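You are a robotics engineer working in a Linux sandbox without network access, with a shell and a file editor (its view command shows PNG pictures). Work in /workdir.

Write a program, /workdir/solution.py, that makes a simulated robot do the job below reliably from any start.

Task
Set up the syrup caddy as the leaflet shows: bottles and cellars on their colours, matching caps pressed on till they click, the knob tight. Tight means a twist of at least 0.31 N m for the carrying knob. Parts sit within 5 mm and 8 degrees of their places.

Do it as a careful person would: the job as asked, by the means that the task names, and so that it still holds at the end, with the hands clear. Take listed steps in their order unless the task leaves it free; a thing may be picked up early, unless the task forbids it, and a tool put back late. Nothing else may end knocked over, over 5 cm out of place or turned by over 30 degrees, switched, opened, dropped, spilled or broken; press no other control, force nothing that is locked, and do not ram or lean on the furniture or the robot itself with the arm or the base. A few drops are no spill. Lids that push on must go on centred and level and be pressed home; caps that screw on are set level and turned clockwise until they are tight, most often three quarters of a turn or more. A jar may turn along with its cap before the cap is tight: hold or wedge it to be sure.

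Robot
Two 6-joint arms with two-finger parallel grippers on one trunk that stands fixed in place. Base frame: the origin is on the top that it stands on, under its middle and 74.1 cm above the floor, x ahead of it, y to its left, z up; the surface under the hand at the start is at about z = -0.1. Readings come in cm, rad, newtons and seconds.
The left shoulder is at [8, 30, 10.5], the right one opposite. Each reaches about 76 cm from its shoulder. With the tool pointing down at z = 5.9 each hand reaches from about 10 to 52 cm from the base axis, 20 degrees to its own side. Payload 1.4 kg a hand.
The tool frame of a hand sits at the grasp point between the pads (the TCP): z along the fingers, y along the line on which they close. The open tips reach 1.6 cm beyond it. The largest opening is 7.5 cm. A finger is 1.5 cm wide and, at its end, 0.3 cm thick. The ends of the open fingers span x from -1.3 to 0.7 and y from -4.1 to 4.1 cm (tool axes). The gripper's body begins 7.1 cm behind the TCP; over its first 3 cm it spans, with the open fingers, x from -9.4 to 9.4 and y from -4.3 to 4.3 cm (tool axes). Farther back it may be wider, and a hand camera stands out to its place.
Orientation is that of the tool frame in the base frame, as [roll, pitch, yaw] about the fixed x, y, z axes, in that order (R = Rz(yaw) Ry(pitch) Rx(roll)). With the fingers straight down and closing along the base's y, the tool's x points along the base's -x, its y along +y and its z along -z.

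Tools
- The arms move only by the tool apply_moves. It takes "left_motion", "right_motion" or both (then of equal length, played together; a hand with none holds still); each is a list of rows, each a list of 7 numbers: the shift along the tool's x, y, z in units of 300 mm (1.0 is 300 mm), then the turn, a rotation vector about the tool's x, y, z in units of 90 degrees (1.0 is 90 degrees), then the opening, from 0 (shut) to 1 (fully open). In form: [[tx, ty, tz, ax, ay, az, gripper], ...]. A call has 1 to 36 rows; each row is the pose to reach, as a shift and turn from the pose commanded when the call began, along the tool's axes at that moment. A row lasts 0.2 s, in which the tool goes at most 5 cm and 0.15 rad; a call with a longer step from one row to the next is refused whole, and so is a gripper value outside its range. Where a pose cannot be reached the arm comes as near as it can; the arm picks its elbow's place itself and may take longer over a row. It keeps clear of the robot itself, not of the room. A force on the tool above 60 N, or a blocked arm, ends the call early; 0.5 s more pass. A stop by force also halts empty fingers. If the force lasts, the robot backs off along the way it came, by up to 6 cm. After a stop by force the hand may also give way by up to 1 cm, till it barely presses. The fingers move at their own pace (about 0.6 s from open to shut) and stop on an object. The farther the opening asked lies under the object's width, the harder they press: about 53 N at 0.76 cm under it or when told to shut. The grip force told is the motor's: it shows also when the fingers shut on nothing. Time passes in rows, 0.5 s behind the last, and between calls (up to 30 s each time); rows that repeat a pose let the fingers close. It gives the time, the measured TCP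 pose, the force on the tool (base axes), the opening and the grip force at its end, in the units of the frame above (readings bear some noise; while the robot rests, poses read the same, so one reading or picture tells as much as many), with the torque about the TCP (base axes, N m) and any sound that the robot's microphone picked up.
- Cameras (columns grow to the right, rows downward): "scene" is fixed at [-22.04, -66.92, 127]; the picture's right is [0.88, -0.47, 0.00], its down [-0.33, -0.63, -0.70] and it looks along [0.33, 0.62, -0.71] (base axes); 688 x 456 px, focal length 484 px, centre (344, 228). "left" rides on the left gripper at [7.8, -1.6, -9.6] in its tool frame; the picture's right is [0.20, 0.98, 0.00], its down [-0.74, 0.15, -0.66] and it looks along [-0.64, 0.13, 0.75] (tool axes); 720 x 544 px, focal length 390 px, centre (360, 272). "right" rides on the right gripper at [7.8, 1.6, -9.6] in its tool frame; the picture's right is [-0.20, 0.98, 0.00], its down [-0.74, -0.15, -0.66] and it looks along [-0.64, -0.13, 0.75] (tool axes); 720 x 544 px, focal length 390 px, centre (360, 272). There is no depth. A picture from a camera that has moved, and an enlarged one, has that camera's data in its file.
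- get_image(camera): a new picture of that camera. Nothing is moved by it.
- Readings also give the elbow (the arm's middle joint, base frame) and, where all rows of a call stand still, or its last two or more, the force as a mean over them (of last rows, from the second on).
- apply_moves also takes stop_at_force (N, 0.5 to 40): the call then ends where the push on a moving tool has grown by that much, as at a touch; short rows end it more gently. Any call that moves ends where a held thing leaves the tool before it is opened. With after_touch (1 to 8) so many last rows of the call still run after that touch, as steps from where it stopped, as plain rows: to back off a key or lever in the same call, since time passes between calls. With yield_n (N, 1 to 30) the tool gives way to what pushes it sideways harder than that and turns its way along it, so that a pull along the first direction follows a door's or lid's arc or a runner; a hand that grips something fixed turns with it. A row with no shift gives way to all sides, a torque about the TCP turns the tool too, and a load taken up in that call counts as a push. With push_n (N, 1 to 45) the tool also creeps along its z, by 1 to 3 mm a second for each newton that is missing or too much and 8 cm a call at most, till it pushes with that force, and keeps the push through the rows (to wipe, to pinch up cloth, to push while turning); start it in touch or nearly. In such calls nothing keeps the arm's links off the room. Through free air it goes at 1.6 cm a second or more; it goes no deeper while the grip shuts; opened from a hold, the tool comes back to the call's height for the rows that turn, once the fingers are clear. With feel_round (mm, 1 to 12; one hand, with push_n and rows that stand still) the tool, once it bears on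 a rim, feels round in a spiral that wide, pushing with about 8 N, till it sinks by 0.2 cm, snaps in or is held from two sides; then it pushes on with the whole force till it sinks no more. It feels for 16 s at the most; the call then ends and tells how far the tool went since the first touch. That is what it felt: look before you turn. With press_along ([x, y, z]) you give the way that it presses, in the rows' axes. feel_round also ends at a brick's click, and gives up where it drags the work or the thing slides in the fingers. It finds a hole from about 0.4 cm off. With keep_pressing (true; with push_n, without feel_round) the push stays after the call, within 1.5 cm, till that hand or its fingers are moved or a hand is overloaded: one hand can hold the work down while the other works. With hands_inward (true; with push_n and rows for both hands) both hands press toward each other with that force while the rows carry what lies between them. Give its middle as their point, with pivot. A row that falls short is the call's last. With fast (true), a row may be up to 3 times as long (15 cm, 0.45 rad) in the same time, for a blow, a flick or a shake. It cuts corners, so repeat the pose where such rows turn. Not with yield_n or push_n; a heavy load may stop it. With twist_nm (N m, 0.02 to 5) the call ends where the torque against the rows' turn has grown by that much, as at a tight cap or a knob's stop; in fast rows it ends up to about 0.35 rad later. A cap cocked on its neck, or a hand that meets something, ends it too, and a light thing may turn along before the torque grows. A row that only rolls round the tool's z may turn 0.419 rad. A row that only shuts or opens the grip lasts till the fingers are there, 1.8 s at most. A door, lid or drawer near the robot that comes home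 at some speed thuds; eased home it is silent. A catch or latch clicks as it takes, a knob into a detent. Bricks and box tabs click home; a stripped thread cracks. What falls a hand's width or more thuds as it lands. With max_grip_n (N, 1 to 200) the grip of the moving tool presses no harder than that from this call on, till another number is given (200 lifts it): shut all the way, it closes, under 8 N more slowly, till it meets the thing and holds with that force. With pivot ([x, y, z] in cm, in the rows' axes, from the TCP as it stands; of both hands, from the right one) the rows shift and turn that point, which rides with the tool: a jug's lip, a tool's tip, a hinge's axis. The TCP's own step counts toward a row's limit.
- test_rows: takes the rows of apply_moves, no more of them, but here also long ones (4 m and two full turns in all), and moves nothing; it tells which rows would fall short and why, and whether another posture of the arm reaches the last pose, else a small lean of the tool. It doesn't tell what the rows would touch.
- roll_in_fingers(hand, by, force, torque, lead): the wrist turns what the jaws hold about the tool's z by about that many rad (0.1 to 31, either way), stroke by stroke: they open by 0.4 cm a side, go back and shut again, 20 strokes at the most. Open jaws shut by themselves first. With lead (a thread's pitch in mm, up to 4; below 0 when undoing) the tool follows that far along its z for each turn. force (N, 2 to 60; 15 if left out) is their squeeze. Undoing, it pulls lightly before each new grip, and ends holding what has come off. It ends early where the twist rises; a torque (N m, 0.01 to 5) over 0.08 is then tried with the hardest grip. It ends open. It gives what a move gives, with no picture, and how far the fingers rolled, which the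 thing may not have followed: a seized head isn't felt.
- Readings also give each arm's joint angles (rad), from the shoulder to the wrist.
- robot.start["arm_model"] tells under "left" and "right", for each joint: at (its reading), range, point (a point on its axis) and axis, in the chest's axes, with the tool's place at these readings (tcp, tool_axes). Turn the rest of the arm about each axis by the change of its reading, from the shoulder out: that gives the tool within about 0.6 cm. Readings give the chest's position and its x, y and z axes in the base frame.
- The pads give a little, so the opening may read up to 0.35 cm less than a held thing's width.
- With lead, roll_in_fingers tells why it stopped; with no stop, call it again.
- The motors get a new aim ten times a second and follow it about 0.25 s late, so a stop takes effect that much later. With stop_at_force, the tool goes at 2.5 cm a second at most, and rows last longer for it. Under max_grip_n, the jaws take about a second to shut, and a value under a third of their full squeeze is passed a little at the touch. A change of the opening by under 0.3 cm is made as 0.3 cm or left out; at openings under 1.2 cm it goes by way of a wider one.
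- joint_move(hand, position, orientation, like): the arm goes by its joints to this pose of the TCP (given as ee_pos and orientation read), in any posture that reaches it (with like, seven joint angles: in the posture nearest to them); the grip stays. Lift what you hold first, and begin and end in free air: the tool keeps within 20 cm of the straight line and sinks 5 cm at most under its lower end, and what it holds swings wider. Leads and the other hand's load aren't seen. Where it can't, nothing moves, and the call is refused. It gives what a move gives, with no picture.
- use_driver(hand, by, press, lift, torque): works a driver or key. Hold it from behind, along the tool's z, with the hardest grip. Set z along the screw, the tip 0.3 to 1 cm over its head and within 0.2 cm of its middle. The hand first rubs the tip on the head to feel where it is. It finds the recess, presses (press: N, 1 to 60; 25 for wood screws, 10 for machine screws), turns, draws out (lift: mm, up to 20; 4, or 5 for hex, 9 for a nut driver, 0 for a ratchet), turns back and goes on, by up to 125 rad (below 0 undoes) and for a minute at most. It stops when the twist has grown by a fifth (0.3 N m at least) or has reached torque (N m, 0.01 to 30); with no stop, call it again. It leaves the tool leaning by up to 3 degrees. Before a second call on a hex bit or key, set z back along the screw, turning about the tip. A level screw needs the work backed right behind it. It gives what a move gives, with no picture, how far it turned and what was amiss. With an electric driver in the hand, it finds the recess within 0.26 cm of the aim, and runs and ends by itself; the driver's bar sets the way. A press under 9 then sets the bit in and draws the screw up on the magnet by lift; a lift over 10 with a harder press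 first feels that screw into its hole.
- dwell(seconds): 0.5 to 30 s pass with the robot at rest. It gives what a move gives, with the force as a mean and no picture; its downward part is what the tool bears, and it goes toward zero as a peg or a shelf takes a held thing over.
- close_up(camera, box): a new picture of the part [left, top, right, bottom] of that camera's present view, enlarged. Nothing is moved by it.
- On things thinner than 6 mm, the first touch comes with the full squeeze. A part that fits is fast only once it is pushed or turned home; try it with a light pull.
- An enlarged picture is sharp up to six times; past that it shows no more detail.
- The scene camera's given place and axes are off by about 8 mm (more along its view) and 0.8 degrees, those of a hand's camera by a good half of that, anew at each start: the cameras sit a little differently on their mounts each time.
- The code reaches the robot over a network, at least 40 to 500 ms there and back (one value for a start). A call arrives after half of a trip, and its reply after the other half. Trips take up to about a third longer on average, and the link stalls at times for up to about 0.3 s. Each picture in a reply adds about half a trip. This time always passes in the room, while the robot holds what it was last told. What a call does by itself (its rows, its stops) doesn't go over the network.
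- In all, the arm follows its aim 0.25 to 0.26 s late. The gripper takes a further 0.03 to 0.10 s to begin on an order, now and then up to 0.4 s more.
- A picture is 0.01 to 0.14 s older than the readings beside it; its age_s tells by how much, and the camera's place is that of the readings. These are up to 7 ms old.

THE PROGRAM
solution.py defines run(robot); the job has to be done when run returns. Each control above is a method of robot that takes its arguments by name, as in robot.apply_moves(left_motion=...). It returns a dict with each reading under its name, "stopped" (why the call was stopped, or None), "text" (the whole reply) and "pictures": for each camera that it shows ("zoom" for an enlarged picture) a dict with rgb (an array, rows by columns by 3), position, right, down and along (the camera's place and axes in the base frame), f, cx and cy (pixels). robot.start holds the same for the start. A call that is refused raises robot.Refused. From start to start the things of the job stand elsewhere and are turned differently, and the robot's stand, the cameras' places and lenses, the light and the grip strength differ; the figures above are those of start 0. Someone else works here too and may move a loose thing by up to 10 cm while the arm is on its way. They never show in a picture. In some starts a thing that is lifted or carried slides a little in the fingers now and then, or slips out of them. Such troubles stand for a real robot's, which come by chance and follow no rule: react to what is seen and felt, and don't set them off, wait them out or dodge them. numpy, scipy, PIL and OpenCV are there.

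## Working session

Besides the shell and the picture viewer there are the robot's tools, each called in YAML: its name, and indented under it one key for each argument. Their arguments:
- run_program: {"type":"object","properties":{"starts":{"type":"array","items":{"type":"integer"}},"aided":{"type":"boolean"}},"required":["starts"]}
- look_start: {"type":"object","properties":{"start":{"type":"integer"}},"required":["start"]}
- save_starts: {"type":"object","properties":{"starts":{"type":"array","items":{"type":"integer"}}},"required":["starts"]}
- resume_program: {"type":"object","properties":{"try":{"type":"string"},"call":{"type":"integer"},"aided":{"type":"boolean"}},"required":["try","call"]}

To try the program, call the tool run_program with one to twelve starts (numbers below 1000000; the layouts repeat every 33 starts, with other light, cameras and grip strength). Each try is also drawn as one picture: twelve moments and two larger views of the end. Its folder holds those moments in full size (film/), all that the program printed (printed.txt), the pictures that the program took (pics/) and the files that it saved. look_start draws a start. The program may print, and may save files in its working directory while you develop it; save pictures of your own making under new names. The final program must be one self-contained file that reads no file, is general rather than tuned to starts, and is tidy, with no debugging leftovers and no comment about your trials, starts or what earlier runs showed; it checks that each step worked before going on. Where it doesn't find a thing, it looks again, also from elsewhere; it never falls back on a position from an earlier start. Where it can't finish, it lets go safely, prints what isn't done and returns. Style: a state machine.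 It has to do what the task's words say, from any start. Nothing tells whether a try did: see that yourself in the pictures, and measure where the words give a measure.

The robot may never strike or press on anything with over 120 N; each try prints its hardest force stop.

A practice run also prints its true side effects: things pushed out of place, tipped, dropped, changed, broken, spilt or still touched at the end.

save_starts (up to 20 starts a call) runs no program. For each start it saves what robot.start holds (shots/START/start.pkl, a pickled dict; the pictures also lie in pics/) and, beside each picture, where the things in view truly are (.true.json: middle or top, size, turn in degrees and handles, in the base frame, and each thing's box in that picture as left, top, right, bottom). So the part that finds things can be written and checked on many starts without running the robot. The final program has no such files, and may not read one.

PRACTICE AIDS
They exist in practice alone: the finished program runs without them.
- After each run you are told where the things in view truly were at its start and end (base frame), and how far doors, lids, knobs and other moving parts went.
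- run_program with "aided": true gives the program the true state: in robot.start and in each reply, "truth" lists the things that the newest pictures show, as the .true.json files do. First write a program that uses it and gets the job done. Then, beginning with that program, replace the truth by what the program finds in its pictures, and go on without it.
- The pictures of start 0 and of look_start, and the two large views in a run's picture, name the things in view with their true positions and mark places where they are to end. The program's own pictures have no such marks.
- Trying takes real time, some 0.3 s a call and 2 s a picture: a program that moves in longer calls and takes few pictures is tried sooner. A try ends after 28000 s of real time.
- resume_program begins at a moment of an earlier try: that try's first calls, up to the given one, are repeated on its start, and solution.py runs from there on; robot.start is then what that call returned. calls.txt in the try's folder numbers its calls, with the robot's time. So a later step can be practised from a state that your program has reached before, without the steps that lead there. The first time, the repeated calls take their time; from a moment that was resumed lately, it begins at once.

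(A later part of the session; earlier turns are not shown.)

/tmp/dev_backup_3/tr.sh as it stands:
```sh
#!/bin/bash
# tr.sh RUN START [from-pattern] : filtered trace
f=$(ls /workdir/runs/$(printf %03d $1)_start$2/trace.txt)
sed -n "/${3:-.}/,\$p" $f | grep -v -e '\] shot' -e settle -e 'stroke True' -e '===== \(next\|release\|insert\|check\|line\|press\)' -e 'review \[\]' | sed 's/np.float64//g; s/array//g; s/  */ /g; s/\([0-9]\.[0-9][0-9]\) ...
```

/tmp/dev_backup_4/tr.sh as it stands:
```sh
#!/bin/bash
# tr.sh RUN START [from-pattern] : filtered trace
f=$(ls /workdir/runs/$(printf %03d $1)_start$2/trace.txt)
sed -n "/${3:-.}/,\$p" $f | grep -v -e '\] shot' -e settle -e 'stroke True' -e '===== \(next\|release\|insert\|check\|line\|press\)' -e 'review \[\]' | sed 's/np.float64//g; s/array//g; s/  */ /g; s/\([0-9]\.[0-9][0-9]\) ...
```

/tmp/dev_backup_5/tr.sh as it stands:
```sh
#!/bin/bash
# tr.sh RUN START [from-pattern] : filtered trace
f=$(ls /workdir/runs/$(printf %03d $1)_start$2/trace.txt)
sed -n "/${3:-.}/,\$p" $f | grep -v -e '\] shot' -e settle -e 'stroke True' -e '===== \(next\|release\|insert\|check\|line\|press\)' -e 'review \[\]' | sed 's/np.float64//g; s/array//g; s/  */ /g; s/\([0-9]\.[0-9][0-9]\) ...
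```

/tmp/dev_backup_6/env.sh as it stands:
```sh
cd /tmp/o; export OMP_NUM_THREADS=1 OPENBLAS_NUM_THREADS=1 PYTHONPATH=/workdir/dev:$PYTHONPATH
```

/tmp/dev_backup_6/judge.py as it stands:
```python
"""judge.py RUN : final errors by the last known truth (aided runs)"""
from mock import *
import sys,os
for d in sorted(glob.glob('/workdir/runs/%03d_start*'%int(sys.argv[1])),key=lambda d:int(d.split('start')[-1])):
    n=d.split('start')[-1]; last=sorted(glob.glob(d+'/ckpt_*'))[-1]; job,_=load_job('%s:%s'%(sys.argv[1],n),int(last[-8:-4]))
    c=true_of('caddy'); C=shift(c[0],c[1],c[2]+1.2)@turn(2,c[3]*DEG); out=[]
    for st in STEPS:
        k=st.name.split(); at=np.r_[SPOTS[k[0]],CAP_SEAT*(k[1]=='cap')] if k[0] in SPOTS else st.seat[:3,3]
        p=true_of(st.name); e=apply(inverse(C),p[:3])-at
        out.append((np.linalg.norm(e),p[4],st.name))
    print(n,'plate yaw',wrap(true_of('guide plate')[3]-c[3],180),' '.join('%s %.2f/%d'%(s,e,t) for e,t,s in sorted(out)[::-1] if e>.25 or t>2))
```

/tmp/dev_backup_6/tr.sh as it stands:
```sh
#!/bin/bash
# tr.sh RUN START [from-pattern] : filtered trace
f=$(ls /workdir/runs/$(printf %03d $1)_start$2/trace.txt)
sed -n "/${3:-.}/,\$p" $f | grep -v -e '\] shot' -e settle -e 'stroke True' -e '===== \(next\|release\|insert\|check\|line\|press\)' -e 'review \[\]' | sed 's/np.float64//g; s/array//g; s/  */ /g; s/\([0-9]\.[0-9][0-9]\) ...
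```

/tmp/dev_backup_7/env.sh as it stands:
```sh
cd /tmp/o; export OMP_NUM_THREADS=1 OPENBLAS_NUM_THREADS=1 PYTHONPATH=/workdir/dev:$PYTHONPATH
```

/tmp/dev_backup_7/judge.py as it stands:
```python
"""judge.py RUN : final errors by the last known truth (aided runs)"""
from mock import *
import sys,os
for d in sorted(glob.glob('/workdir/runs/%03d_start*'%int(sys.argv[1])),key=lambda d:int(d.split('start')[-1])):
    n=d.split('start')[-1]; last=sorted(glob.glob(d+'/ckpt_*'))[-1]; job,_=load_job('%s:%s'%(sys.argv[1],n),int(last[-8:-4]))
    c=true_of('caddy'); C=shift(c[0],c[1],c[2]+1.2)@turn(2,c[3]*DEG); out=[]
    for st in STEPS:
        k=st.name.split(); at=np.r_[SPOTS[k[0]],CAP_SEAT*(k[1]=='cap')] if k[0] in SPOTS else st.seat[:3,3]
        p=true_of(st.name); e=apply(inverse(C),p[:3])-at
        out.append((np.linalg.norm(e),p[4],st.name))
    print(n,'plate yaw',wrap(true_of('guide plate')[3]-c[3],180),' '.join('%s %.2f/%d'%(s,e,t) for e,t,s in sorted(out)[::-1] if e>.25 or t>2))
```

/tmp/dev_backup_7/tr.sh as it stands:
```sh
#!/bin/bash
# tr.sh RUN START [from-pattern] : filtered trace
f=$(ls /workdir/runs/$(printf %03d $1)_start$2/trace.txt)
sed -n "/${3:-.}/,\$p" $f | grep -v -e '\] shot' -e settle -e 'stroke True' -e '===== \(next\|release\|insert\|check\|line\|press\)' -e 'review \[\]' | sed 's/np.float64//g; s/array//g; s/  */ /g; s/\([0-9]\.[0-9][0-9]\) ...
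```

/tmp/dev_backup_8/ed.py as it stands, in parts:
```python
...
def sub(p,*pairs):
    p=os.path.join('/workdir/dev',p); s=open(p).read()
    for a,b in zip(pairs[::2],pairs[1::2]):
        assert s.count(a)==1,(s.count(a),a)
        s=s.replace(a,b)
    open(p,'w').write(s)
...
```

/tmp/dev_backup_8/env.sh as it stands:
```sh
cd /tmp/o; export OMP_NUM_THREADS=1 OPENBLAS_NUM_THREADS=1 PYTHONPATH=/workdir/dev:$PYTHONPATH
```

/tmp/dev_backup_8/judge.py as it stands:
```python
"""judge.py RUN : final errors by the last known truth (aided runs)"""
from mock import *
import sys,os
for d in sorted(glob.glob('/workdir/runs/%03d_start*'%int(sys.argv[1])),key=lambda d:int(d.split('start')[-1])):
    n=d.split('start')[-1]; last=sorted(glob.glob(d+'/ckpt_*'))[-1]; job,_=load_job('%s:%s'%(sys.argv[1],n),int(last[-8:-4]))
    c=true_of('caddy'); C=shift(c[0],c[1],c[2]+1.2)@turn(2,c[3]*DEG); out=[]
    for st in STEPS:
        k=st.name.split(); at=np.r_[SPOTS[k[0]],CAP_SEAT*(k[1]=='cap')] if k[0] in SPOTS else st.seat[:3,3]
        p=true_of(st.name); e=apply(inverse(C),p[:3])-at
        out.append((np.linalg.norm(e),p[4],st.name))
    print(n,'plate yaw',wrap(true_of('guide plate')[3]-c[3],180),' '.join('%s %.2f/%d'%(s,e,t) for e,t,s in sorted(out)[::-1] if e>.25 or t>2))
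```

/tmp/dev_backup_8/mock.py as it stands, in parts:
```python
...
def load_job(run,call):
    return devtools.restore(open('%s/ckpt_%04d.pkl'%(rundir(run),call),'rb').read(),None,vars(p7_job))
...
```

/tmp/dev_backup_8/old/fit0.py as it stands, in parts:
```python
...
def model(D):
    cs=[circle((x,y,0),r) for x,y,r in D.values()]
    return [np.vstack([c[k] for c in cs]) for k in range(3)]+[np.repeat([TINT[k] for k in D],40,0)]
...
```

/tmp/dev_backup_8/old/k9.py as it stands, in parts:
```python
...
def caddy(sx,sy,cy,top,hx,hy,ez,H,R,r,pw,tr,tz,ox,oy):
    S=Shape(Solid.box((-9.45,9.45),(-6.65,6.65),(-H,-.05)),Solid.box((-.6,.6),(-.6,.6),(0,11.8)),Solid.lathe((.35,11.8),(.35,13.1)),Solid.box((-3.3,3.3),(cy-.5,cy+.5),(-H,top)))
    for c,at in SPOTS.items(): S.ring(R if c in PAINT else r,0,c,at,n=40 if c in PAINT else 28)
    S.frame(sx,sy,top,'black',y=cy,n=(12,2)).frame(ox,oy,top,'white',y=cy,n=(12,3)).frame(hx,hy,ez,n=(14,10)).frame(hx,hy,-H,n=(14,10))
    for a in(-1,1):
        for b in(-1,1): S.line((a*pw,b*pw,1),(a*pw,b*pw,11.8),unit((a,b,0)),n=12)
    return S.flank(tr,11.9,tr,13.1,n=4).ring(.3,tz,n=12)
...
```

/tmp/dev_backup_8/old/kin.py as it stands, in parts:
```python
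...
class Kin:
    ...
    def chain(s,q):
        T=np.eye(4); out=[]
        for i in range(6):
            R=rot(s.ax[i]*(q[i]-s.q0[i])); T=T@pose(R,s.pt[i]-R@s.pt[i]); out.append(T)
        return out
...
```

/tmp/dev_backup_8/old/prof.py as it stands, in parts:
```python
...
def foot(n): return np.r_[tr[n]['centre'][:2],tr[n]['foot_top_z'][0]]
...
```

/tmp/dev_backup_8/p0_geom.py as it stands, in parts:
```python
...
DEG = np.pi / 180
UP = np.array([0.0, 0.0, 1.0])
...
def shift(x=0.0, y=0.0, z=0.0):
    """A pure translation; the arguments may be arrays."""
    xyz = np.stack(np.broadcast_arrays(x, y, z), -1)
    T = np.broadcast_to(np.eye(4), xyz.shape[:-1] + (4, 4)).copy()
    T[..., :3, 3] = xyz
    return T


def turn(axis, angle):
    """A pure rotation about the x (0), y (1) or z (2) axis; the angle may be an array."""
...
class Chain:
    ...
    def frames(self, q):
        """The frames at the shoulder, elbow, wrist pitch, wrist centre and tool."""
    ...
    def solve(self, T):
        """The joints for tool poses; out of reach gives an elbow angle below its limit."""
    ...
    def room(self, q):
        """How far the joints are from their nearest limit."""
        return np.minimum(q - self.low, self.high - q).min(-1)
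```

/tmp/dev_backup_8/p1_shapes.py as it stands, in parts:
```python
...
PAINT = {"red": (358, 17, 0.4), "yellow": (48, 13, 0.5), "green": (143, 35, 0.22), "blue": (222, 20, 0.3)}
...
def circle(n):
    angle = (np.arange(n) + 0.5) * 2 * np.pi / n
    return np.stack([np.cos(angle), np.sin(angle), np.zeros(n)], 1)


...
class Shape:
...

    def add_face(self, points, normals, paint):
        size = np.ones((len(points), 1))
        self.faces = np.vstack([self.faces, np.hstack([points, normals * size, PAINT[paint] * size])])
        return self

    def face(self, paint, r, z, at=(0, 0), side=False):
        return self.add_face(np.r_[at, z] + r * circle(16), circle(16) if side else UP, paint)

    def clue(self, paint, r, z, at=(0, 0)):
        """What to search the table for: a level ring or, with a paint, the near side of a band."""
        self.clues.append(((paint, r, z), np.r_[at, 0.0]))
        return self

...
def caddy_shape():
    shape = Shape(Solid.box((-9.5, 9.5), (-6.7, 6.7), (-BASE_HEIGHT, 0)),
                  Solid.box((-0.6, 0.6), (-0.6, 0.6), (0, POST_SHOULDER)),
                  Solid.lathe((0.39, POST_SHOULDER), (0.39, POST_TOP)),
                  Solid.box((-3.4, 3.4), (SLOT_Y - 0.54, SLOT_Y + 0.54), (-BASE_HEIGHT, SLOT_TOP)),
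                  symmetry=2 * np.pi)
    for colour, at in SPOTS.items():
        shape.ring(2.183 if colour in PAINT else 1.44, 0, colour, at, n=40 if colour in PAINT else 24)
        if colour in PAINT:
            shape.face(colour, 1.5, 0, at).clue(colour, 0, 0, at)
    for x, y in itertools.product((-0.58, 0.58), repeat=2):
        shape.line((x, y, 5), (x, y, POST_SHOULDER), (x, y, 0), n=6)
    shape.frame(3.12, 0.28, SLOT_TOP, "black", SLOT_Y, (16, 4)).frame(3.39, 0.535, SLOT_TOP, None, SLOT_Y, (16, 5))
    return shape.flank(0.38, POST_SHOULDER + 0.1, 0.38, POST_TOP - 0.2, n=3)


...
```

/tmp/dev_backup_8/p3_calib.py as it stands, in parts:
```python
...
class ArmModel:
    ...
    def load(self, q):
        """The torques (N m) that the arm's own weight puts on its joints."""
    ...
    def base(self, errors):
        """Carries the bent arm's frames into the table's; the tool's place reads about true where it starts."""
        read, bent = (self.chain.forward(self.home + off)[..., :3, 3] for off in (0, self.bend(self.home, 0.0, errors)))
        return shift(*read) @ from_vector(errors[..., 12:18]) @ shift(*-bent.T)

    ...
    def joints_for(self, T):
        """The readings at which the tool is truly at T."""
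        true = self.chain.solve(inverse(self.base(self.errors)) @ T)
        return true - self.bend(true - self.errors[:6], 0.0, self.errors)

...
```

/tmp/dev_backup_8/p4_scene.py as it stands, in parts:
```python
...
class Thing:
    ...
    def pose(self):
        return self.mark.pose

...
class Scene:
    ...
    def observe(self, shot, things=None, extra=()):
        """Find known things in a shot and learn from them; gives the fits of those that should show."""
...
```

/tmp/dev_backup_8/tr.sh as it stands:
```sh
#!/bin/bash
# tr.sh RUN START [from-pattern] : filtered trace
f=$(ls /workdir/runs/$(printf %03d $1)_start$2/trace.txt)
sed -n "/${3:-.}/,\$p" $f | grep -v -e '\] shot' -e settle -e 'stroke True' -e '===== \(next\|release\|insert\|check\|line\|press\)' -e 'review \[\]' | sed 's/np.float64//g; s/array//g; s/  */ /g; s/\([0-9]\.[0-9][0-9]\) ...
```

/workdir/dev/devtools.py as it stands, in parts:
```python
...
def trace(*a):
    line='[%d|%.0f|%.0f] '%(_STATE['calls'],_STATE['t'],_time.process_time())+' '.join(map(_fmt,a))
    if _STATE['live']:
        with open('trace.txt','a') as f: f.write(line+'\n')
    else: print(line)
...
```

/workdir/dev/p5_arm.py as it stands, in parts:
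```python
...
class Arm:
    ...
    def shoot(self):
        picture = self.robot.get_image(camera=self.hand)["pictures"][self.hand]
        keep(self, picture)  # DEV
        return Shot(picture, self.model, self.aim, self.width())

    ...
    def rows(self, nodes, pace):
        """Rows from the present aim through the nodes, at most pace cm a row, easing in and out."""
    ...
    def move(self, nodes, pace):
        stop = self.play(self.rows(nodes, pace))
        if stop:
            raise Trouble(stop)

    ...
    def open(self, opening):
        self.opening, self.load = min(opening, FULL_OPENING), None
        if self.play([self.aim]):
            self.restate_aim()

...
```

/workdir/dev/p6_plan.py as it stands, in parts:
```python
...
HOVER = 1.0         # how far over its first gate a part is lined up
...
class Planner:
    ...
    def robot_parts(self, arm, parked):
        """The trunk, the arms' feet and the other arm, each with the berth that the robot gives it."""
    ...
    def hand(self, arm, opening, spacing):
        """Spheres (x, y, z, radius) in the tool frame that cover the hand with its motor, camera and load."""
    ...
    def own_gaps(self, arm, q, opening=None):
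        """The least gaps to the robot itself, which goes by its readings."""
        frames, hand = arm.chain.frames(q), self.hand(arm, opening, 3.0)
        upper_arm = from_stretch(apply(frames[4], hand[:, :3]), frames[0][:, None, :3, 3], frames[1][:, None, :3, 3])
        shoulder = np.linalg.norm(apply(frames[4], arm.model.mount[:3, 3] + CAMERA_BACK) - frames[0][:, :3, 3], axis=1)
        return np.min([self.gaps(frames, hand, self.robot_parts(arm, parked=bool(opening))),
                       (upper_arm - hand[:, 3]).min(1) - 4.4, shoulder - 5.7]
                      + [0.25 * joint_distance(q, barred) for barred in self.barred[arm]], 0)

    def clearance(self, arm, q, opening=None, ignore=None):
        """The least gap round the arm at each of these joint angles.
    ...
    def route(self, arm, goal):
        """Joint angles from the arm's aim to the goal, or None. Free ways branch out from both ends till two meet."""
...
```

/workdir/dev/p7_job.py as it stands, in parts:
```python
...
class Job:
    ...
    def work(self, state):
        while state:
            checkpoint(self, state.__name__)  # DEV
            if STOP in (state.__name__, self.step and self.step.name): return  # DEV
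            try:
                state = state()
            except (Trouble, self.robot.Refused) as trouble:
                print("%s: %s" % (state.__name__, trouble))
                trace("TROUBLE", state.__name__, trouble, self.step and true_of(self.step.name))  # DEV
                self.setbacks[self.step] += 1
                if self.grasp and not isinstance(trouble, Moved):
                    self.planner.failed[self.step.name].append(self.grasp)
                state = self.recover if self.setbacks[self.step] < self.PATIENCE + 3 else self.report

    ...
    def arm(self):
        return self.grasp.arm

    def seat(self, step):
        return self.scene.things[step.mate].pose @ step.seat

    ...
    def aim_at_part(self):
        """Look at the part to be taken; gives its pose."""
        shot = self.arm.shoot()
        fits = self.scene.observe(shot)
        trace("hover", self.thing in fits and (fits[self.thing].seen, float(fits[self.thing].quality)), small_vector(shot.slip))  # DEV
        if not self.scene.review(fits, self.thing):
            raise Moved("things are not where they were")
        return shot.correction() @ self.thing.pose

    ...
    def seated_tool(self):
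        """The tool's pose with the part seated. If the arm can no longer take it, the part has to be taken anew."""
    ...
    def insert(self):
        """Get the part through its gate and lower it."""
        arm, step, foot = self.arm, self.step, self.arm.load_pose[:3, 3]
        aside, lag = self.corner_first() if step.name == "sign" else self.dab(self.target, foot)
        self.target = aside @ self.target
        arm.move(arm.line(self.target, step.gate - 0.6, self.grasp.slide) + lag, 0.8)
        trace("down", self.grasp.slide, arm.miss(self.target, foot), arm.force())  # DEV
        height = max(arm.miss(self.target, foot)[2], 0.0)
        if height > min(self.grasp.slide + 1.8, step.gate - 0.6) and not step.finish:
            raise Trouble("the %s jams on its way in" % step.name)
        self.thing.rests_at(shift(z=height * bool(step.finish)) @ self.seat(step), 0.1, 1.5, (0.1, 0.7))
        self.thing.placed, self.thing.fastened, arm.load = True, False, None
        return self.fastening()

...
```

```bash
cd /workdir/dev; . ./env.sh; cat > hsv3.py <<'EOF'
import pickle,numpy as np,collections
from p1_shapes import PAINT
L=[]
for r in (41,46):
    for o in pickle.load(open('hsv%d.pkl'%r,'rb')):
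        m,t,l=PAINT[o[1]]
        if (abs(o[2])>t-1.5 or o[3]<l+.03) and not (o[5]=='46:168' and o[6]>29): L.append('%s %s h%.0f s%.2f v%.2f %s:%d'%(o[1],o[0],*o[2:]))
print(' | '.join(sorted(L)))
EOF
python hsv3.py
```

```text
blue bottle h-0 s0.25 v0.21 46:177:118 | blue bottle h0 s0.28 v0.20 46:177:119 | blue caddy h19 s0.26 v0.91 41:145:21 | blue cap h12 s0.21 v0.55 46:184:35 | blue cap h129 s0.14 v0.21 41:137:114 | blue cap h133 s0.13 v0.26 41:137:95 | blue cap h19 s0.29 v0.72 41:145:97 | blue cap h43 s0.13 v0.64 41:142:93 | green bottle h-3 s0.13 v0.29 41:142:89 | green bottle h-34 s0.57 v0.16 46:175:77 | green bottle h-38 s0.23 v0.31 46:184:70 | green bottle h-4 s0.10 v0.27 41:142:90 | green bottle h-56 s0.30 v0.52 41:133:135 | green bottle h-6 s0.25 v0.42 46:171:91 | green bottle h9 s0.15 v0.35 41:147:105 | green caddy h-1 s0.24 v0.80 46:179:26 | green caddy h-25 s0.23 v0.24 46:172:35 | green caddy h-8 s0.19 v0.72 41:137:24 | green caddy h-8 s0.20 v0.64 41:137:25 | green caddy h-9 s0.20 v0.69 41:137:23 | green caddy h1 s0.21 v0.70 46:169:21 | green caddy h23 s0.20 v0.63 46:182:22 | green caddy h3 s0.11 v0.66 41:145:21 | green caddy h43 s0.04 v0.82 41:145:22 | green cap h-107 s0.05 v0.65 46:175:84 | green cap h-109 s0.06 v0.66 46:175:83 | green cap h-36 s0.37 v0.44 41:133:100 | green cap h161 s0.09 v0.61 41:137:86 | red bottle h20 s0.56 v0.36 46:172:71 | red caddy h-11 s0.30 v0.56 41:132:82 | red caddy h-12 s0.38 v0.74 41:151:21 | red caddy h-3 s0.30 v0.88 46:168:21 | red caddy h-3 s0.34 v0.85 46:168:27 | red caddy h-9 s0.32 v0.56 41:132:78 | red caddy h1 s0.29 v0.90 41:140:27 | red caddy h5 s0.38 v0.52 46:172:50 | red caddy h5 s0.40 v0.45 46:172:31 | red caddy h5 s0.41 v0.46 46:172:49 | red caddy h7 s0.35 v0.60 46:184:42 | red caddy h8 s0.40 v0.73 46:174:21 | red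 cap h-10 s0.13 v0.23 41:137:118 | red cap h-128 s0.06 v0.52 46:171:98 | red cap h-22 s0.11 v0.26 41:137:109 | red cap h-3 s0.37 v0.71 46:179:111 | red cap h-6 s0.42 v0.65 46:179:112 | red cap h1 s0.40 v0.76 46:172:100 | red cap h1 s0.42 v0.69 46:172:101 | red cap h8 s0.36 v0.30 41:140:27 | red knob h-10 s0.38 v0.62 41:134:113 | red knob h-3 s0.43 v0.41 41:147:23 | red knob h10 s0.38 v0.52 46:179:46 | red knob h13 s0.40 v0.39 41:132:48 | red knob h24 s0.39 v0.61 46:174:40 | red knob h25 s0.59 v0.41 41:150:22 | red sign h20 s0.61 v0.44 41:148:21 | red sign h43 s0.10 v0.69 41:142:121 | red sign h5 s0.40 v0.32 41:142:123 | yellow bottle h-12 s0.78 v0.59 41:134:46 | yellow bottle h-12 s0.79 v0.58 41:134:45 | yellow bottle h-12 s0.81 v0.56 41:134:47 | yellow bottle h-12 s0.85 v0.37 46:184:99 | yellow bottle h-13 s0.60 v0.68 41:145:82 | yellow bottle h-15 s0.48 v0.42 41:142:86 | yellow bottle h-9 s0.51 v0.61 41:147:84 | yellow bottle h19 s0.23 v0.59 41:134:106 | yellow caddy h-1 s0.33 v0.91 46:169:22 | yellow caddy h-1 s0.36 v0.88 46:169:21 | yellow caddy h-10 s0.52 v0.66 41:147:77 | yellow caddy h-11 s0.41 v0.60 46:182:73 | yellow caddy h-11 s0.45 v0.67 41:147:35 | yellow caddy h-11 s0.45 v0.73 41:147:73 | yellow caddy h-11 s0.46 v0.74 41:147:33 | yellow caddy h-11 s0.47 v0.65 41:147:34 | yellow caddy h-12 s0.60 v0.63 41:137:49 | yellow caddy h-12 s0.62 v0.61 41:137:50 | yellow caddy h-12 s0.66 v0.68 41:145:40 | yellow caddy h-14 s0.55 v0.72 41:145:33 | yellow caddy h-14 s0.55 v0.73 41:145:35 | yellow caddy h-14 s0.56 v0.74 41:145:34 | yellow caddy h-5 s0.43 v0.93 46:174:72 | yellow caddy h-9 s0.50 v0.64 46:182:77 | yellow caddy h2 s0.36 v0.93 46:168:22 | yellow caddy h2 s0.45 v0.87 46:168:27 | yellow caddy h2 s0.50 v0.87 46:168:21 | yellow caddy h4 s0.33 v0.91 46:168:28 | yellow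 cap h-0 s0.52 v0.84 46:174:33 | yellow cap h-0 s0.53 v0.74 41:140:50 | yellow cap h-11 s0.52 v1.00 41:145:35 | yellow cap h-12 s0.64 v0.77 41:145:96 | yellow cap h-12 s0.64 v0.79 41:145:25 | yellow cap h-12 s0.64 v0.84 41:145:95 | yellow cap h-12 s0.65 v0.84 41:145:97 | yellow cap h-12 s0.73 v0.34 41:134:112 | yellow cap h-16 s0.08 v0.73 41:133:117 | yellow cap h-2 s0.51 v0.76 46:174:34 | yellow cap h-4 s0.51 v0.99 41:147:33 | yellow cap h-4 s0.52 v0.91 41:147:35 | yellow cap h-5 s0.50 v0.76 46:179:53 | yellow cap h-5 s0.52 v0.88 41:147:34 | yellow cap h-5 s0.53 v0.70 46:179:54 | yellow cap h-7 s0.51 v0.94 41:147:49 | yellow cap h-7 s0.52 v0.86 41:147:48 | yellow cap h12 s0.66 v1.00 41:140:69 | yellow cap h12 s0.72 v0.79 41:134:102 | yellow cap h12 s0.73 v0.82 41:134:88 | yellow cap h12 s0.73 v0.86 41:134:93 | yellow cap h12 s0.75 v0.83 41:134:38 | yellow cap h12 s0.76 v0.84 41:134:71 | yellow cap h13 s0.64 v0.83 41:134:95 | yellow cap h13 s0.64 v0.94 41:134:96 | yellow cap h13 s0.70 v0.83 41:134:87 | yellow cap h14 s0.63 v0.91 41:134:94 | yellow cap h14 s0.69 v0.84 41:134:79 | yellow cap h14 s0.72 v0.80 41:134:92 | yellow cap h17 s0.54 v0.89 41:134:78
```

```bash
cd /workdir/dev; W=250 ./tr.sh 46 183 | grep -B7 -A8 TROUBLE; echo; W=250 ./tr.sh 46 184 | grep -B7 -A8 "TROUBLE pick"; echo;  W=250 ./tr.sh 46 184 "pick sign" | grep -v follow
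```

```text
[474|1030|120] follow (273, 0.72, ([ 0.01, -0.02, -0.02, -0.05, -0.09, 0.07])) (273, 0.69, ([ 0.03, -0.01, -0.02, -0.03, -0.16, 0.12]))
[474|1030|121] check (102, 0.87, 8) [0.04 0. 0.02] 0.57 [ 27.6 -19. 1. -129. 0. ] [ 22.47 -23.17 -0.2 -114. 0. ]
[474|1030|121] ===== pick red bottle
[474|1030|122] grasp right rank 1 score -1.28 tilt 36 take -0.01 set -0.30 slide 0.0 False
[476|1037|123] hover (91, 0.91) [-0.03 0.05 0.05 -0. -0. -0. ]
[480|1045|123] gripped 2.70 2.95 30.30 [-0.01 0.09 0.23]
[482|1056|127] heard ['right hand out of reach, approached as far as the arm can: row 15 (row 15: joint 4 at its end (1 is at the shoulder); short by 2.6 cm and 0.05 rad)']
[483|1058|127] TROUBLE line_up the right arm fell short [ 19.5 -22.2 20.4 -139. 20. ]
[483|1058|127] ===== recover red bottle
[484|1060|127] ===== survey red bottle
[484|1060|127] memory 324.25
[488|1072|131] in hand (84, 0.85, ([ 0.01, 0.07, -0.07, -0.19, -0.3 , 0.01])) (83, 0.88, ([ 0.03, 0.07, -0.09, -0.24, -0.47, 0.03])) [ 17. -27.3 5. -151. 1. ]
[488|1072|132] follow (368, 0.77, ([ 0.03, 0.01, -0.06, 0.05, -0.06, -0.15])) (367, 0.78, ([ 0.03, 0.01, -0.06, 0.09, -0.08, -0.25]))
[491|1077|132] in hand (83, 0.88, ([ 0.03, 0. , -0.02, -0.02, -0.27, 0. ])) (83, 0.87, ([ 0.03, 0. , -0.02, -0.04, -0.25, 0. ])) [ 17. -27.6 5. -151. 0. ]
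[491|1077|133] follow (384, 0.85, ([ 0.05, -0.03, -0.05, 0.02, -0.04, 0.03])) (382, 0.86, ([ 0.06, -0.03, -0.05, 0. , -0.06, 0.01]))
[493|1082|133] peck 0 [0. 0.] [-0.04 -0.02 0.43] [-0.07 0.01 -0.76] [ 0.7 -1. -0.6]

[459|974|111] down 0.00 [0.15 0.17 0.07] [ 1. 0.1 -0.6]
[462|977|112] follow (309, 0.69, ([ 0.01, -0.09, -0.04, 0.08, -0.07, 0.11])) (305, 0.71, ([-0.06, -0.17, -0.04, -0.21, 0.16, -0.56]))
[462|977|112] check (102, 0.83, 7) [ 0.02 -0.09 0.02] 0.54 [ 30.5 -4. 0.3 141. 0. ] [ 36.63 -1.5 -0.9 178. 0. ]
[462|977|112] ===== pick blue bottle
[462|977|113] grasp left rank 1 score -1.87 tilt 24 take -0.01 set -1.11 slide 0.0 False
[464|985|114] hover (102, 0.95) [-0.09 0.01 0. -0. -0. 0. ]
[467|991|114] gripped 3.33 2.95 30.00 [ 0.02 -0.2 -0.36]
[467|991|114] TROUBLE pick the fingers did not get the blue bottle [ 49.1 21.2 -0.5 -96. 0. ]
[467|991|114] ===== recover blue bottle
[469|994|114] ===== survey blue bottle
[469|994|114] memory 325.57
[469|994|114] toppled blue bottle []
[476|1012|118] find blue bottle [(0.86, [49.3, 21.3])]
[476|1012|119] at blue bottle [49.33 21.29 0.41 -0.09] [ 49. 21.2 -0.5 -96. 0. ]
[476|1012|119] ===== pick red bottle
[476|1012|121] grasp left rank 0 score -0.74 tilt 36 take -0.16 set -0.12 slide 0.0 False

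[630|1330|172] ===== pick sign
[630|1330|172] grasp right rank 0 score -0.51 tilt 8 take -0.09 set -0.38 slide 0.0 False
[633|1340|173] hover (77, 0.90) [-0. -0.01 0.01 -0. -0. -0. ]
[635|1343|173] hover (70, 0.97) [ 0. 0.03 -0. 0. -0. -0. ]
[638|1349|173] gripped 0.32 0.40 31.30 [-0.05 0.01 -0.08]
[641|1355|173] in hand (40, 0.9, ([-0.03, 0.02, 0.05, 0.31, -0.29, -0.05])) (40, 0.9, ([-0.09, -0. , 0.15, 0.29, -0.04, 0.07])) [ 36.3 -9.4 2.6 179. 0. ]
[641|1355|174] review [('knob', 38, 0.58)] 510 0.82
[644|1360|175] in hand (40, 0.88, ([-0.03, -0.01, 0.04, -0.07, 0.12, -0.02])) (38, 0.92, ([-0.07, -0.05, 0.37, -0.88, 3.46, 0.67])) [ 36.2 -9. 2.8 179. 0. ]
[644|1360|176] corner -1 1.57 1.64
[648|1370|176] peck 0 [0. 0.] [0.09 0.04 0.44] [-0.07 0.06 -0.13] [0.4 1. 4.9]
[652|1378|176] peck 1 [-0.05 0.04] [-0.04 0.01 0.09] [-0.07 0.03 -0.12] [0.1 0. 4.9]
[655|1383|176] peck 2 [ 0.01 -0.09] [-0. -0.13 0.39] [ 0.05 -0.18 -0.1 ] [0.9 0.5 3.6]
[659|1390|176] peck 3 [0.07 0.09] [ 0.12 -0.01 0.22] [-0.05 -0. -0.11] [2.1 0.8 6. ]
[663|1397|176] peck 4 [-0.13 -0.02] [-0.08 0.19 0.38] [-0.29 -0.15 -0.09] [1.2 1.5 5. ]
[667|1405|176] peck 5 [ 0.12 -0.08] [ 0.04 -0.09 0.22] [ 0.19 0.16 -0.09] [0.6 0.3 2.7]
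[671|1412|176] peck 6 [-0.04 0.15] [0.03 0.07 0.37] [-0.01 0.11 -0.09] [0.7 0.5 6. ]
[675|1419|176] peck 7 [-0.08 -0.15] [-0.16 -0.07 0.09] [-0.15 -0.13 -0.1 ] [-0.4 0.1 3.9]
[675|1419|176] TROUBLE insert the sign does not go in [ 36.2 -9.2 1.7 179. 7. ]
[675|1419|176] ===== recover sign
[676|1422|176] ===== survey sign
[676|1422|176] memory 325.57
[676|1422|176] at blue bottle [ 42.81 -4.8 1.19 178.06] [ 42.5 -4.8 0.3 -91. 0. ]
[678|1424|177] in hand (40, 0.9, ([-0.02, -0.01, 0.03, 0.04, 0.12, 0.23])) (38, 0.89, ([-0.07, -0.03, 0.11, 0.04, 0.34, 0.25])) [ 36.3 -9.1 3. 179. 0. ]
[679|1424|178] in hand (40, 0.88, ([-0.02, -0.01, 0.03, -0.03, 0.08, 0.04])) (38, 0.89, ([-0.06, -0.02, 0.11, -0.03, 0.28, 0.05])) [ 36.3 -9.1 3. 179. 0. ]
[679|1424|179] corner -1 1.55 1.59
[683|1436|179] peck 0 [0. 0.] [-0.02 -0.09 0.37] [ 0.12 0.04 -0.18] [0.4 0.8 2.6]
[687|1443|179] peck 1 [-0.05 0.04] [-0.17 0.07 0.13] [-0.15 -0. -0.53] [0.5 1. 0.3]
[688|1446|179] stood [-0. -0.02 -0.57] [-1.6 -1. -1.7]
[689|1448|179] down 0.00 [ 0.12 -0.12 0.34] [-0.1 0.7 1. ]
[692|1451|181] check (81, 0.79, 0) [ 0.02 0.05 -0.02] 0.07 [ 36.3 -9.2 0.3 179. 0. ] [ 36.63 -1.5 -0.9 178. 0. ]
[694|1458|183] check (69, 0.97, 8) [-0.03 0.05 -0.05] 0.15 [ 36.3 -9.2 0.3 179. 0. ] [ 36.63 -1.5 -0.9 178. 0. ]
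[694|1458|183] ===== finish None
[696|1467|183] ===== report None
[696|1467|183] memory 339.27
```

```bash
cd /workdir/dev; for s in 170 171 175; do echo == $s; W=220 ./tr.sh 46 $s | grep -B3 -A6 "TROUBLE pick" | grep -v -e ===== -e memory; done; grep -c LAGS ../runs/046*/trace.txt
```

```text
== 170
[577|1334|160] grasp left rank 1 score -1.39 tilt 0 take -0.42 set -0.29 slide 0.0 False
[579|1344|161] hover (100, 0.82) [ 0.09 -0.04 -0.03 0. 0. 0. ]
[579|1344|161] review [('yellow cap', 100, 0.1)] 313 0.96
[579|1344|161] TROUBLE pick things are not where they were [ 17.1 24.5 -0.4 -70. 0. ]
[581|1348|161] toppled yellow cap []
[587|1363|164] find yellow cap [(0.85, [17.5, 44.5])]
[587|1363|164] at yellow cap [17.42 44.5 0.31 0.06] [ 17.5 43.9 -0.4 138. 0. ]
== 171
[592|1108|150] review [('black cellar', 111, 0.57)] 353 0.69
[594|1111|150] hover (98, 0.0) [-0.05 -0. -0. -0. -0. 0. ]
[594|1111|150] review [('red cap', 98, 0.0)] 154 0.82
[594|1111|150] TROUBLE pick things are not where they were [ 36.9 28.4 0.3 -83. 0. ]
[596|1114|150] toppled red cap []
[602|1129|153] find red cap [(0.84, [37.1, 28.5])]
[602|1129|154] at red cap [37.1 28.45 0.37 -0.01] [ 36.9 28.4 0.3 -83. 0. ]
== 175
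[520|1036|139] grasp left rank 0 score -0.66 tilt 8 take -0.41 set -0.21 slide 0.0 False
[523|1049|140] hover (100, 0.0) [-0.01 0.01 -0. 0. 0. 0. ]
[523|1049|140] review [('green cap', 100, 0.0)] 246 0.91
[523|1049|140] TROUBLE pick things are not where they were [ 39.2 26.1 -0.5 -71. 0. ]
[525|1052|140] toppled green cap []
[531|1066|144] find green cap [(0.72, [39.4, 26.2]), (0.08, [39.2, 25.3]), (0.07, [38.4, 25.7]), (0.0, [40.8, 25.5]), (0.0, [40.6, 27.2]), (0.0, [38.4, 27.3]), (0.0, [38.1, 0.6]), (0.0, [37.8, 24.3]), (0.73, [39.5, 26.3]
[531|1066|144] at green cap [39.39 26.21 0.34 0. ] [ 39.2 26.1 -0.5 -71. 0. ]
../runs/046_start168/trace.txt:0
../runs/046_start169/trace.txt:0
../runs/046_start170/trace.txt:0
../runs/046_start171/trace.txt:0
../runs/046_start172/trace.txt:0
../runs/046_start174/trace.txt:0
../runs/046_start175/trace.txt:0
../runs/046_start177/trace.txt:0
../runs/046_start179/trace.txt:0
../runs/046_start182/trace.txt:0
../runs/046_start183/trace.txt:0
../runs/046_start184/trace.txt:0
```

```bash
cd /workdir/dev; . ./env.sh; cat > b183.py <<'EOF'
from mock import *
job,label=load_job('46:183',481); a=job.arm; P=job.planner; print(label,a.aim/DEG,a.model.errors[:6]/DEG)
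goal=a.model.joints_for(shift(z=job.step.mouth+HOVER)@job.seated_tool()); path=P.route(a,goal)
gaps=ndimage.minimum_filter1d(P.clearance(a,path),3); R=a.rows(path,np.clip(1.3*gaps,1,4))
F=a.chain.frames(R)
for k,q in enumerate(R): print(k+1,(q/DEG).round(),'%.2f'%a.model.room(q),'centre r %.1f'%np.hypot(*(F[3][k,:2,3]-a.chain.foot[:2])),np.abs(a.chain.solve(F[4][k])-q).max().round(2))
EOF
python b183.py; grep -h "at its end" /workdir/runs/0[34]*/trace.txt | cut -c1-20,80-220
```

```text
line_up [37.43 40.03 36.33 65.84 -2.42  0.96] [ 0.19  0.33 -0.87  1.01  1.4  -0.78]
1 [37. 39. 37. 66. -2.  1.] 0.16 centre r 45.3 0.0
2 [37. 36. 39. 67. -2.  2.] 0.20 centre r 44.1 0.0
3 [37. 31. 43. 67. -1.  4.] 0.27 centre r 42.0 0.0
4 [37. 24. 47. 68.  0.  6.] 0.32 centre r 39.0 0.0
5 [36. 17. 52. 70.  1.  9.] 0.31 centre r 35.5 0.0
6 [36. 10. 57. 71.  2. 11.] 0.29 centre r 31.8 0.0
7 [36.  2. 62. 72.  4. 14.] 0.27 centre r 27.8 0.0
8 [35. -5. 68. 73.  5. 16.] 0.25 centre r 23.8 0.0
9 [ 35. -13.  73.  74.   6.  19.] 0.23 centre r 19.6 0.0
10 [ 34. -21.  79.  76.   7.  22.] 0.21 centre r 15.3 0.0
11 [ 34. -30.  85.  77.   9.  24.] 0.19 centre r 11.1 0.0
12 [ 34. -38.  91.  78.  10.  27.] 0.16 centre r 7.0 0.0
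13 [ 33. -47.  97.  80.  11.  30.] 0.14 centre r 3.1 0.0
14 [ 33. -55. 103.  81.  13.  33.] -1.05 centre r 0.1 0.0
15 [ 32. -62. 107.  82.  14.  35.] -1.23 centre r 2.2 3.14
16 [ 32. -68. 112.  83.  15.  38.] -1.13 centre r 4.1 3.14
17 [ 32. -67. 114.  83.  16.  38.] -1.10 centre r 2.8 3.14
18 [ 33. -65. 117.  82.  17.  38.] -1.09 centre r 0.9 3.14
19 [ 35. -62. 120.  81.  19.  39.] 0.09 centre r 1.0 0.0
20 [ 35. -60. 123.  81.  20.  40.] 0.12 centre r 2.4 0.0
21 [ 36. -59. 125.  80.  21.  41.] 0.14 centre r 3.5 0.0
22 [ 37. -57. 127.  79.  22.  41.] 0.15 centre r 4.5 0.0
23 [ 38. -56. 129.  79.  23.  42.] 0.16 centre r 5.3 0.0
24 [ 38. -55. 130.  78.  24.  42.] 0.17 centre r 5.7 0.0
[695|1310|146]    he can: row 11 (row 11: joint 6 at its end (1 is at the shoulder); short by 0.8 cm and 0.122 rad)']
[482|1056|127]    he can: row 15 (row 15: joint 4 at its end (1 is at the shoulder); short by 2.6 cm and 0.052 rad)']
```

```bash
cd /workdir/dev; . ./env.sh; cat > e3.py <<'EOF'
from ed import *
sub('p6_plan.py',
'''        """The least gaps to the robot itself, which goes by its readings."""
''','''        """The least gaps to the robot itself, which goes by its readings. The wrist cannot pass over the foot."""
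''',
'''        return np.min([self.gaps(frames, hand, self.robot_parts(arm, parked=bool(opening))),
                       (upper_arm - hand[:, 3]).min(1) - 4.4, shoulder - 5.7]
''','''        ahead = (turn(2, -q[:, 0]) @ shift(*-arm.chain.foot) @ frames[3])[:, 0, 3]
        return np.min([self.gaps(frames, hand, self.robot_parts(arm, parked=bool(opening))),
                       (upper_arm - hand[:, 3]).min(1) - 4.4, shoulder - 5.7, ahead]
''')
sub('p1_shapes.py',
'''    def add_face(self, points, normals, paint):
        size = np.ones((len(points), 1))
        self.faces = np.vstack([self.faces, np.hstack([points, normals * size, PAINT[paint] * size])])
        return self

    def face(self, paint, r, z, at=(0, 0), side=False):
        return self.add_face(np.r_[at, z] + r * circle(16), circle(16) if side else UP, paint)
''','''    def add_face(self, points, normals, paint, glare=0.2):
        """Points of a painted face; glare may take this share of its saturation."""
        (hue, tolerance, least), size = PAINT[paint], np.ones((len(points), 1))
        looks = (hue, tolerance + 4, least * (1 - glare))
        self.faces = np.vstack([self.faces, np.hstack([points, normals * size, looks * size])])
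        return self

    def face(self, paint, r, z, side=False):
        return self.add_face(r * circle(16) + z * UP, circle(16) if side else UP, paint)
''',
'''            shape.face(colour, 1.5, 0, at).clue(colour, 0, 0, at)
''','''            shape.add_face(np.r_[at, 0] + 1.5 * circle(16), UP, colour, glare=0.5).clue(colour, 0, 0, at)
''')
sub('p7_job.py',
'''                if self.grasp and not isinstance(trouble, Moved):
''','''                if self.grasp and (self.setbacks[self.step] > 1 or not isinstance(trouble, Moved)):
''',
'''        """Look at the part to be taken; gives its pose."""
        shot = self.arm.shoot()
        fits = self.scene.observe(shot)
''','''        """Look at the part to be taken and, in the first tries, at all round it; gives its pose."""
        shot = self.arm.shoot()
        fits = self.scene.observe(shot, [self.thing] if self.setbacks[self.step] > 2 else None)
''',
'''        """Get the part through its gate and lower it."""
''','''        """Get the part through its gate and lower it, in the plate's holes towards its spot on the base."""
''',
'''        self.target = aside @ self.target
        arm.move(''','''        to_spot = (self.scene.caddy.pose @ step.seat - self.seat(step))[:2, 3]
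        trace("to spot", to_spot)  # DEV
        self.target = shift(*np.clip(0.7 * to_spot, -0.2, 0.2)) @ aside @ self.target
        arm.move(''')
EOF
python e3.py; cd /workdir/dev;  python build.py dev resume 46:168 73
```

```text
try 046_start168 call 73
2449 lines
```

resume_program:
  try: "046_start168"
  call: 73
  aided: true

```text
start 168: the program ran to its end; ended at 1121 s after 547 calls; force stops 0; side effects: none; picture: runs/047_start168/film.png
truly, at the start (base frame, cm): syrup caddy base middle [32.2, -0.9, 6.4], turned 86.0 degrees; maple syrup bottle middle [44.1, 14.4, 4.3], turned -98.0 degrees; cherry syrup bottle middle [46.0, 28.3, 4.3], turned -98.0 degrees; blueberry syrup bottle middle [45.1, 21.3, 4.3], turned -98.0 degrees; apple syrup bottle middle [39.3, 25.6, 4.3], turned -98.0 degrees; small salt cellar middle [26.7, 27.8, 3.2], turned -98.0 degrees; small pepper cellar middle [25.8, 15.0, 3.2], turned -165.0 degrees; guide plate middle [36.5, -26.9, 2.0], turned -98.0 degrees; short spacer middle [18.4, -22.7, 0.8], turned 68.0 degrees; long spacer middle [24.1, -17.2, 2.6], turned 112.0 degrees; hotcake sign middle [18.8, -29.0, 3.3], turned -98.0 degrees; yellow pour cap middle [34.1, 29.8, 1.2], turned -98.0 degrees; red pour cap middle [24.6, 21.5, 1.2], turned -71.0 degrees; blue pour cap middle [33.2, 22.9, 1.2], turned -98.0 degrees; green pour cap middle [38.6, 18.1, 1.2], turned -98.0 degrees; carrying knob middle [23.1, -29.8, 1.5], turned -88.0 degrees
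truly, at the end (base frame, cm): syrup caddy base middle [31.9, -0.9, 6.4], turned 86.0 degrees; maple syrup bottle middle [35.2, -7.0, 5.1], turned -124.0 degrees; cherry syrup bottle middle [36.1, 4.6, 5.1], turned -3.0 degrees; blueberry syrup bottle middle [29.3, -6.5, 5.1], turned 109.0 degrees; apple syrup bottle middle [30.2, 5.2, 5.1], turned -155.0 degrees; small salt cellar middle [36.5, -1.3, 4.0], turned -64.0 degrees; small pepper cellar middle [28.8, -0.5, 4.0], turned 79.0 degrees; guide plate middle [32.7, -0.9, 4.5], turned -94.0 degrees; long spacer middle [32.6, -0.9, 9.2], turned 159.0 degrees; hotcake sign middle [25.1, -0.4, 4.1], turned -94.0 degrees; yellow pour cap middle [35.2, -7.0, 10.4], turned -86.0 degrees; red pour cap middle [36.1, 4.6, 10.4], turned -31.0 degrees; blue pour cap middle [29.3, -6.5, 10.4], turned 175.0 degrees; green pour cap middle [30.2, 5.2, 10.4], turned -147.0 degrees; carrying knob middle [32.7, -0.9, 14.2], turned -6.0 degrees; teal t-shirt middle [18.4, -49.8, 1.3], its own corners (two of the hem, then the upper outer ends) [[16.8, -44.5, -0.6], [19.0, -50.3, -0.7], [11.9, -52.2, -0.8], [30.4, -47.0, -0.7]], the middle of its top edge [21.3, -54.8, -0.7], 22% lying open
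The knob is tight: 0.56 N m.
The caddy is set up.
```

```bash
cd /workdir/dev; grep "===== pick green bottle" ../runs/046_start170/trace.txt; c=$(grep "===== pick green bottle" ../runs/046_start170/trace.txt | head -1 | sed 's/\[\([0-9]*\).*/\1/'); python build.py dev "stop=green cap" resume 46:170 $c
```

```text
[444|1033|115] ===== pick green bottle
try 046_start170 call 444
2449 lines
```

resume_program:
  try: "046_start170"
  call: 444
  aided: true

```text
start 170: the program ran to its end; ended at 1199 s after 74 calls; force stops 0; side effects: none; picture: runs/048_start170/film.png
truly, at the start (base frame, cm): syrup caddy base middle [21.0, 12.6, 6.5], turned -173.0 degrees; maple syrup bottle middle [35.8, 31.8, 4.4], turned -76.0 degrees; cherry syrup bottle middle [32.3, 45.4, 4.4], turned -76.0 degrees; blueberry syrup bottle middle [34.0, 38.6, 4.4], turned -76.0 degrees; apple syrup bottle middle [27.1, 40.4, 4.4], turned -76.0 degrees; small salt cellar middle [14.3, 34.2, 3.3], turned 89.0 degrees; small pepper cellar middle [22.7, 29.7, 3.3], turned 41.0 degrees; guide plate middle [39.7, -4.3, 2.1], turned -79.0 degrees; short spacer middle [26.9, -6.9, 0.9], turned 54.0 degrees; long spacer middle [29.8, -12.5, 2.7], turned -159.0 degrees; hotcake sign middle [28.3, -19.2, 3.4], turned -76.0 degrees; yellow pour cap middle [18.5, 44.1, 1.3], turned 134.0 degrees; blue pour cap middle [12.3, 42.4, 1.3], turned -101.0 degrees; green pour cap middle [19.7, 37.0, 1.3], turned -54.0 degrees; carrying knob middle [34.1, -21.5, 1.6], turned 26.0 degrees; red napkin middle [13.4, 61.2, 0.7], its own corners [[9.1, 63.0, -0.7], [7.4, 53.7, 0.6], [15.1, 46.8, -0.6], [22.6, 71.6, -0.7]], 37% lying open
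truly, at the end (base frame, cm): syrup caddy base middle [21.1, 12.6, 6.5], turned -173.0 degrees; maple syrup bottle middle [26.6, 16.9, 5.2], turned -27.0 degrees; cherry syrup bottle middle [14.6, 15.9, 5.2], turned -139.0 degrees; blueberry syrup bottle middle [27.1, 10.8, 5.2], turned -168.0 degrees; apple syrup bottle middle [15.4, 10.0, 5.2], turned 147.0 degrees; small salt cellar middle [20.6, 17.4, 4.1], turned 95.0 degrees; guide plate middle [21.0, 13.4, 4.6], turned 5.0 degrees; long spacer middle [20.9, 13.4, 9.3], turned -158.0 degrees; hotcake sign middle [28.3, -19.2, 3.4], turned -76.0 degrees; yellow pour cap middle [18.5, 44.1, 1.3], turned 134.0 degrees; red pour cap middle [16.9, 24.7, 1.3], turned -73.0 degrees; blue pour cap middle [12.3, 42.4, 1.3], turned -101.0 degrees; green pour cap middle [19.7, 37.0, 1.3], turned -54.0 degrees; carrying knob middle [21.0, 13.4, 14.3], turned 94.0 degrees; grey drying tray middle [25.3, 36.4, -0.2], turned -76.0 degrees; teal t-shirt middle [35.9, -37.5, 1.4], its own corners (two of the hem, then the upper outer ends) [[32.4, -33.2, -0.5], [36.6, -37.7, -0.6], [30.7, -42.2, -0.7], [46.0, -30.4, -0.6]], the middle of its top edge [40.4, -41.0, -0.6], 22% lying open
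```

```bash
cd /workdir/dev; . ./env.sh; python /workdir/dev/judge.py 48;  grep -e "to spot" -e "\] down" -e peck -e "\] check" /workdir/runs/048_start170/trace.txt | cut -c1-200; echo; grep -h "to spot" /workdir/runs/047_start168/trace.txt | tr '\n' ' '; for r in 37 41; do python /workdir/dev/judge.py $r | cut -c1-170; done
```

```text
170 plate yaw -2.0 blue cap 35.97/0 yellow cap 29.55/0 green cap 29.23/0 sign 25.76/0 red cap 13.03/0 green bottle 0.41/0 blue bottle 0.34/0 yellow bottle 0.30/0 black cellar 0.30/0
[459|1072|5] peck 0 [0. 0.] [ 0.06 -0.01  0.39] [ 0.01 -0.01 -0.49] [-0.5  0.5 -1.1]
[459|1072|5] to spot [ 0.13 -0.19]
[460|1074|5] down 0.00 [-0.08  0.02  0.14] [ 0.  -0.9  1.9]
[463|1077|6] check (102, 0.6209150326797386, 6) [-0.02 -0.02  0.04] 0.73 [ 15.4  10.    0.4 147.    0. ] [  21.     13.39   -0.8  -173.      0.  ]
[479|1118|9] peck 0 [0. 0.] [-0.06  0.12  0.35] [-0.03 -0.   -0.55] [-0.2  0.2 -0.3]
[479|1118|9] to spot [0.07 0.16]
[480|1120|9] down 0.00 [-0.11 -0.21  0.18] [0.1 0.  0.7]
[483|1123|10] check (100, 0.9, 6) [0.02 0.07 0.09] 0.81 [  27.1   10.8    0.4 -168.     0. ] [  21.     13.39   -0.8  -173.      0.  ]
[497|1158|14] peck 0 [0. 0.] [0.06 0.03 0.42] [ 0.03  0.02 -0.59] [-0.7 -1.6  0.2]
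[497|1158|14] to spot [-0.08 -0.25]
[498|1160|14] down 0.00 [-0.02 -0.01  0.04] [ 1.5 -0.4  1. ]
[501|1163|15] check (104, 0.9401709401709402, 10) [-0.02  0.17  0.05] 0.50 [  14.6   15.9    0.4 -139.     0. ] [  21.     13.39   -0.8  -173.      0.  ]
[514|1193|18] peck 0 [0. 0.] [ 0.02 -0.08  0.36] [ 0.01  0.03 -0.47] [ 0.4 -0.3  0.4]
[514|1193|18] to spot [-0.12  0.07]
[515|1195|18] down 0.00 [0.11 0.04 0.22] [ 0.1 -0.3  0.8]
[518|1198|19] check (102, 0.8605664488017429, 7) [ 0.01 -0.03  0.03] 0.31 [ 26.6  16.9   0.4 -27.    0. ] [  21.     13.39   -0.8  -173.      0.  ]

[90|223|5] to spot [0. 0.] [110|261|13] to spot [-0.02  0.02] [127|290|18] to spot [-0.03  0.01] [148|325|23] to spot [0. 0.] [168|358|28] to spot [0. 0.] [445|822|45] to spot [0.   0.02] [464|856|49] to spot [0.03 0.05] [482|886|53] to spot [0.04 0.14] [501|916|58] to spot [0.08 0.14] [520|947|64] to spot [ 2.72 -6.23] [543|986|71] to spot [3.46 5.66] [564|1021|77] to spot [-3.4  -5.61] [589|1063|83] to spot [-2.71  6.33] [613|1107|88] to spot [0. 0.] 100 plate yaw 0.0 sign 35.39/0 green bottle 10.55/91 green cap 8.41/0 black cellar 0.26/0
102 plate yaw 0.0 yellow cap 0.28/0 yellow bottle 0.28/0
103 plate yaw -1.0 
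105 plate yaw 0.0 red cap 0.27/0 red bottle 0.27/0
106 plate yaw 0.0 blue cap 0.31/0 blue bottle 0.31/0
108 plate yaw -1.0 green cap 0.32/0 green bottle 0.32/0 white cellar 0.32/0
111 plate yaw -2.0 blue cap 0.41/0 blue bottle 0.41/0 red cap 0.38/0 red bottle 0.38/0 yellow cap 0.30/0 yellow bottle 0.30/0
113 plate yaw 0.0 blue cap 0.28/0 blue bottle 0.28/0 white cellar 0.25/0
114 plate yaw -7.0 red bottle 38.96/0 sign 35.93/0 knob 34.98/0 green bottle 32.75/0 red cap 30.77/0 guide plate 27.01/0 long spacer 26.96/0 green cap 26.92/0 yellow cap 
116 plate yaw -1.0 sign 0.29/4
117 plate yaw 0.0 yellow cap 0.29/0 yellow bottle 0.29/0 green cap 0.27/0 green bottle 0.27/0 sign 0.06/16
118 plate yaw -1.0 sign 1.44/0 red cap 0.30/0 red bottle 0.30/0 blue cap 0.29/0 blue bottle 0.29/0
132 plate yaw -1.0 yellow cap 0.34/0 yellow bottle 0.34/0 blue cap 0.33/0 blue bottle 0.33/0 green cap 0.30/0 green bottle 0.30/0
133 plate yaw 0.0 short spacer 0.30/0
134 plate yaw 0.0 
137 plate yaw -2.0 green cap 0.43/0 green bottle 0.43/0 red cap 0.37/0 red bottle 0.37/0 blue cap 0.34/0 blue bottle 0.34/0 yellow cap 0.33/0 yellow bottle 0.33/0 black c
140 plate yaw 0.0 black cellar 0.31/0 white cellar 0.30/0
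142 plate yaw 0.0 sign 21.33/6 green cap 0.32/0 green bottle 0.32/0
143 plate yaw -1.0 
145 plate yaw -1.0 green cap 0.34/0 green bottle 0.34/0
147 plate yaw -2.0 green cap 0.51/0 green bottle 0.51/0 red cap 0.43/0 red bottle 0.43/0 black cellar 0.30/0 white cellar 0.28/0
148 plate yaw -1.0 yellow cap 0.31/0 yellow bottle 0.31/0
150 plate yaw 3.0 red bottle 42.96/0 green bottle 35.34/0 green cap 29.91/0 knob 28.89/90 sign 28.89/0 yellow cap 27.53/0 red cap 26.45/0 blue bottle 23.77/0 yellow bottl
151 plate yaw 0.0 
```

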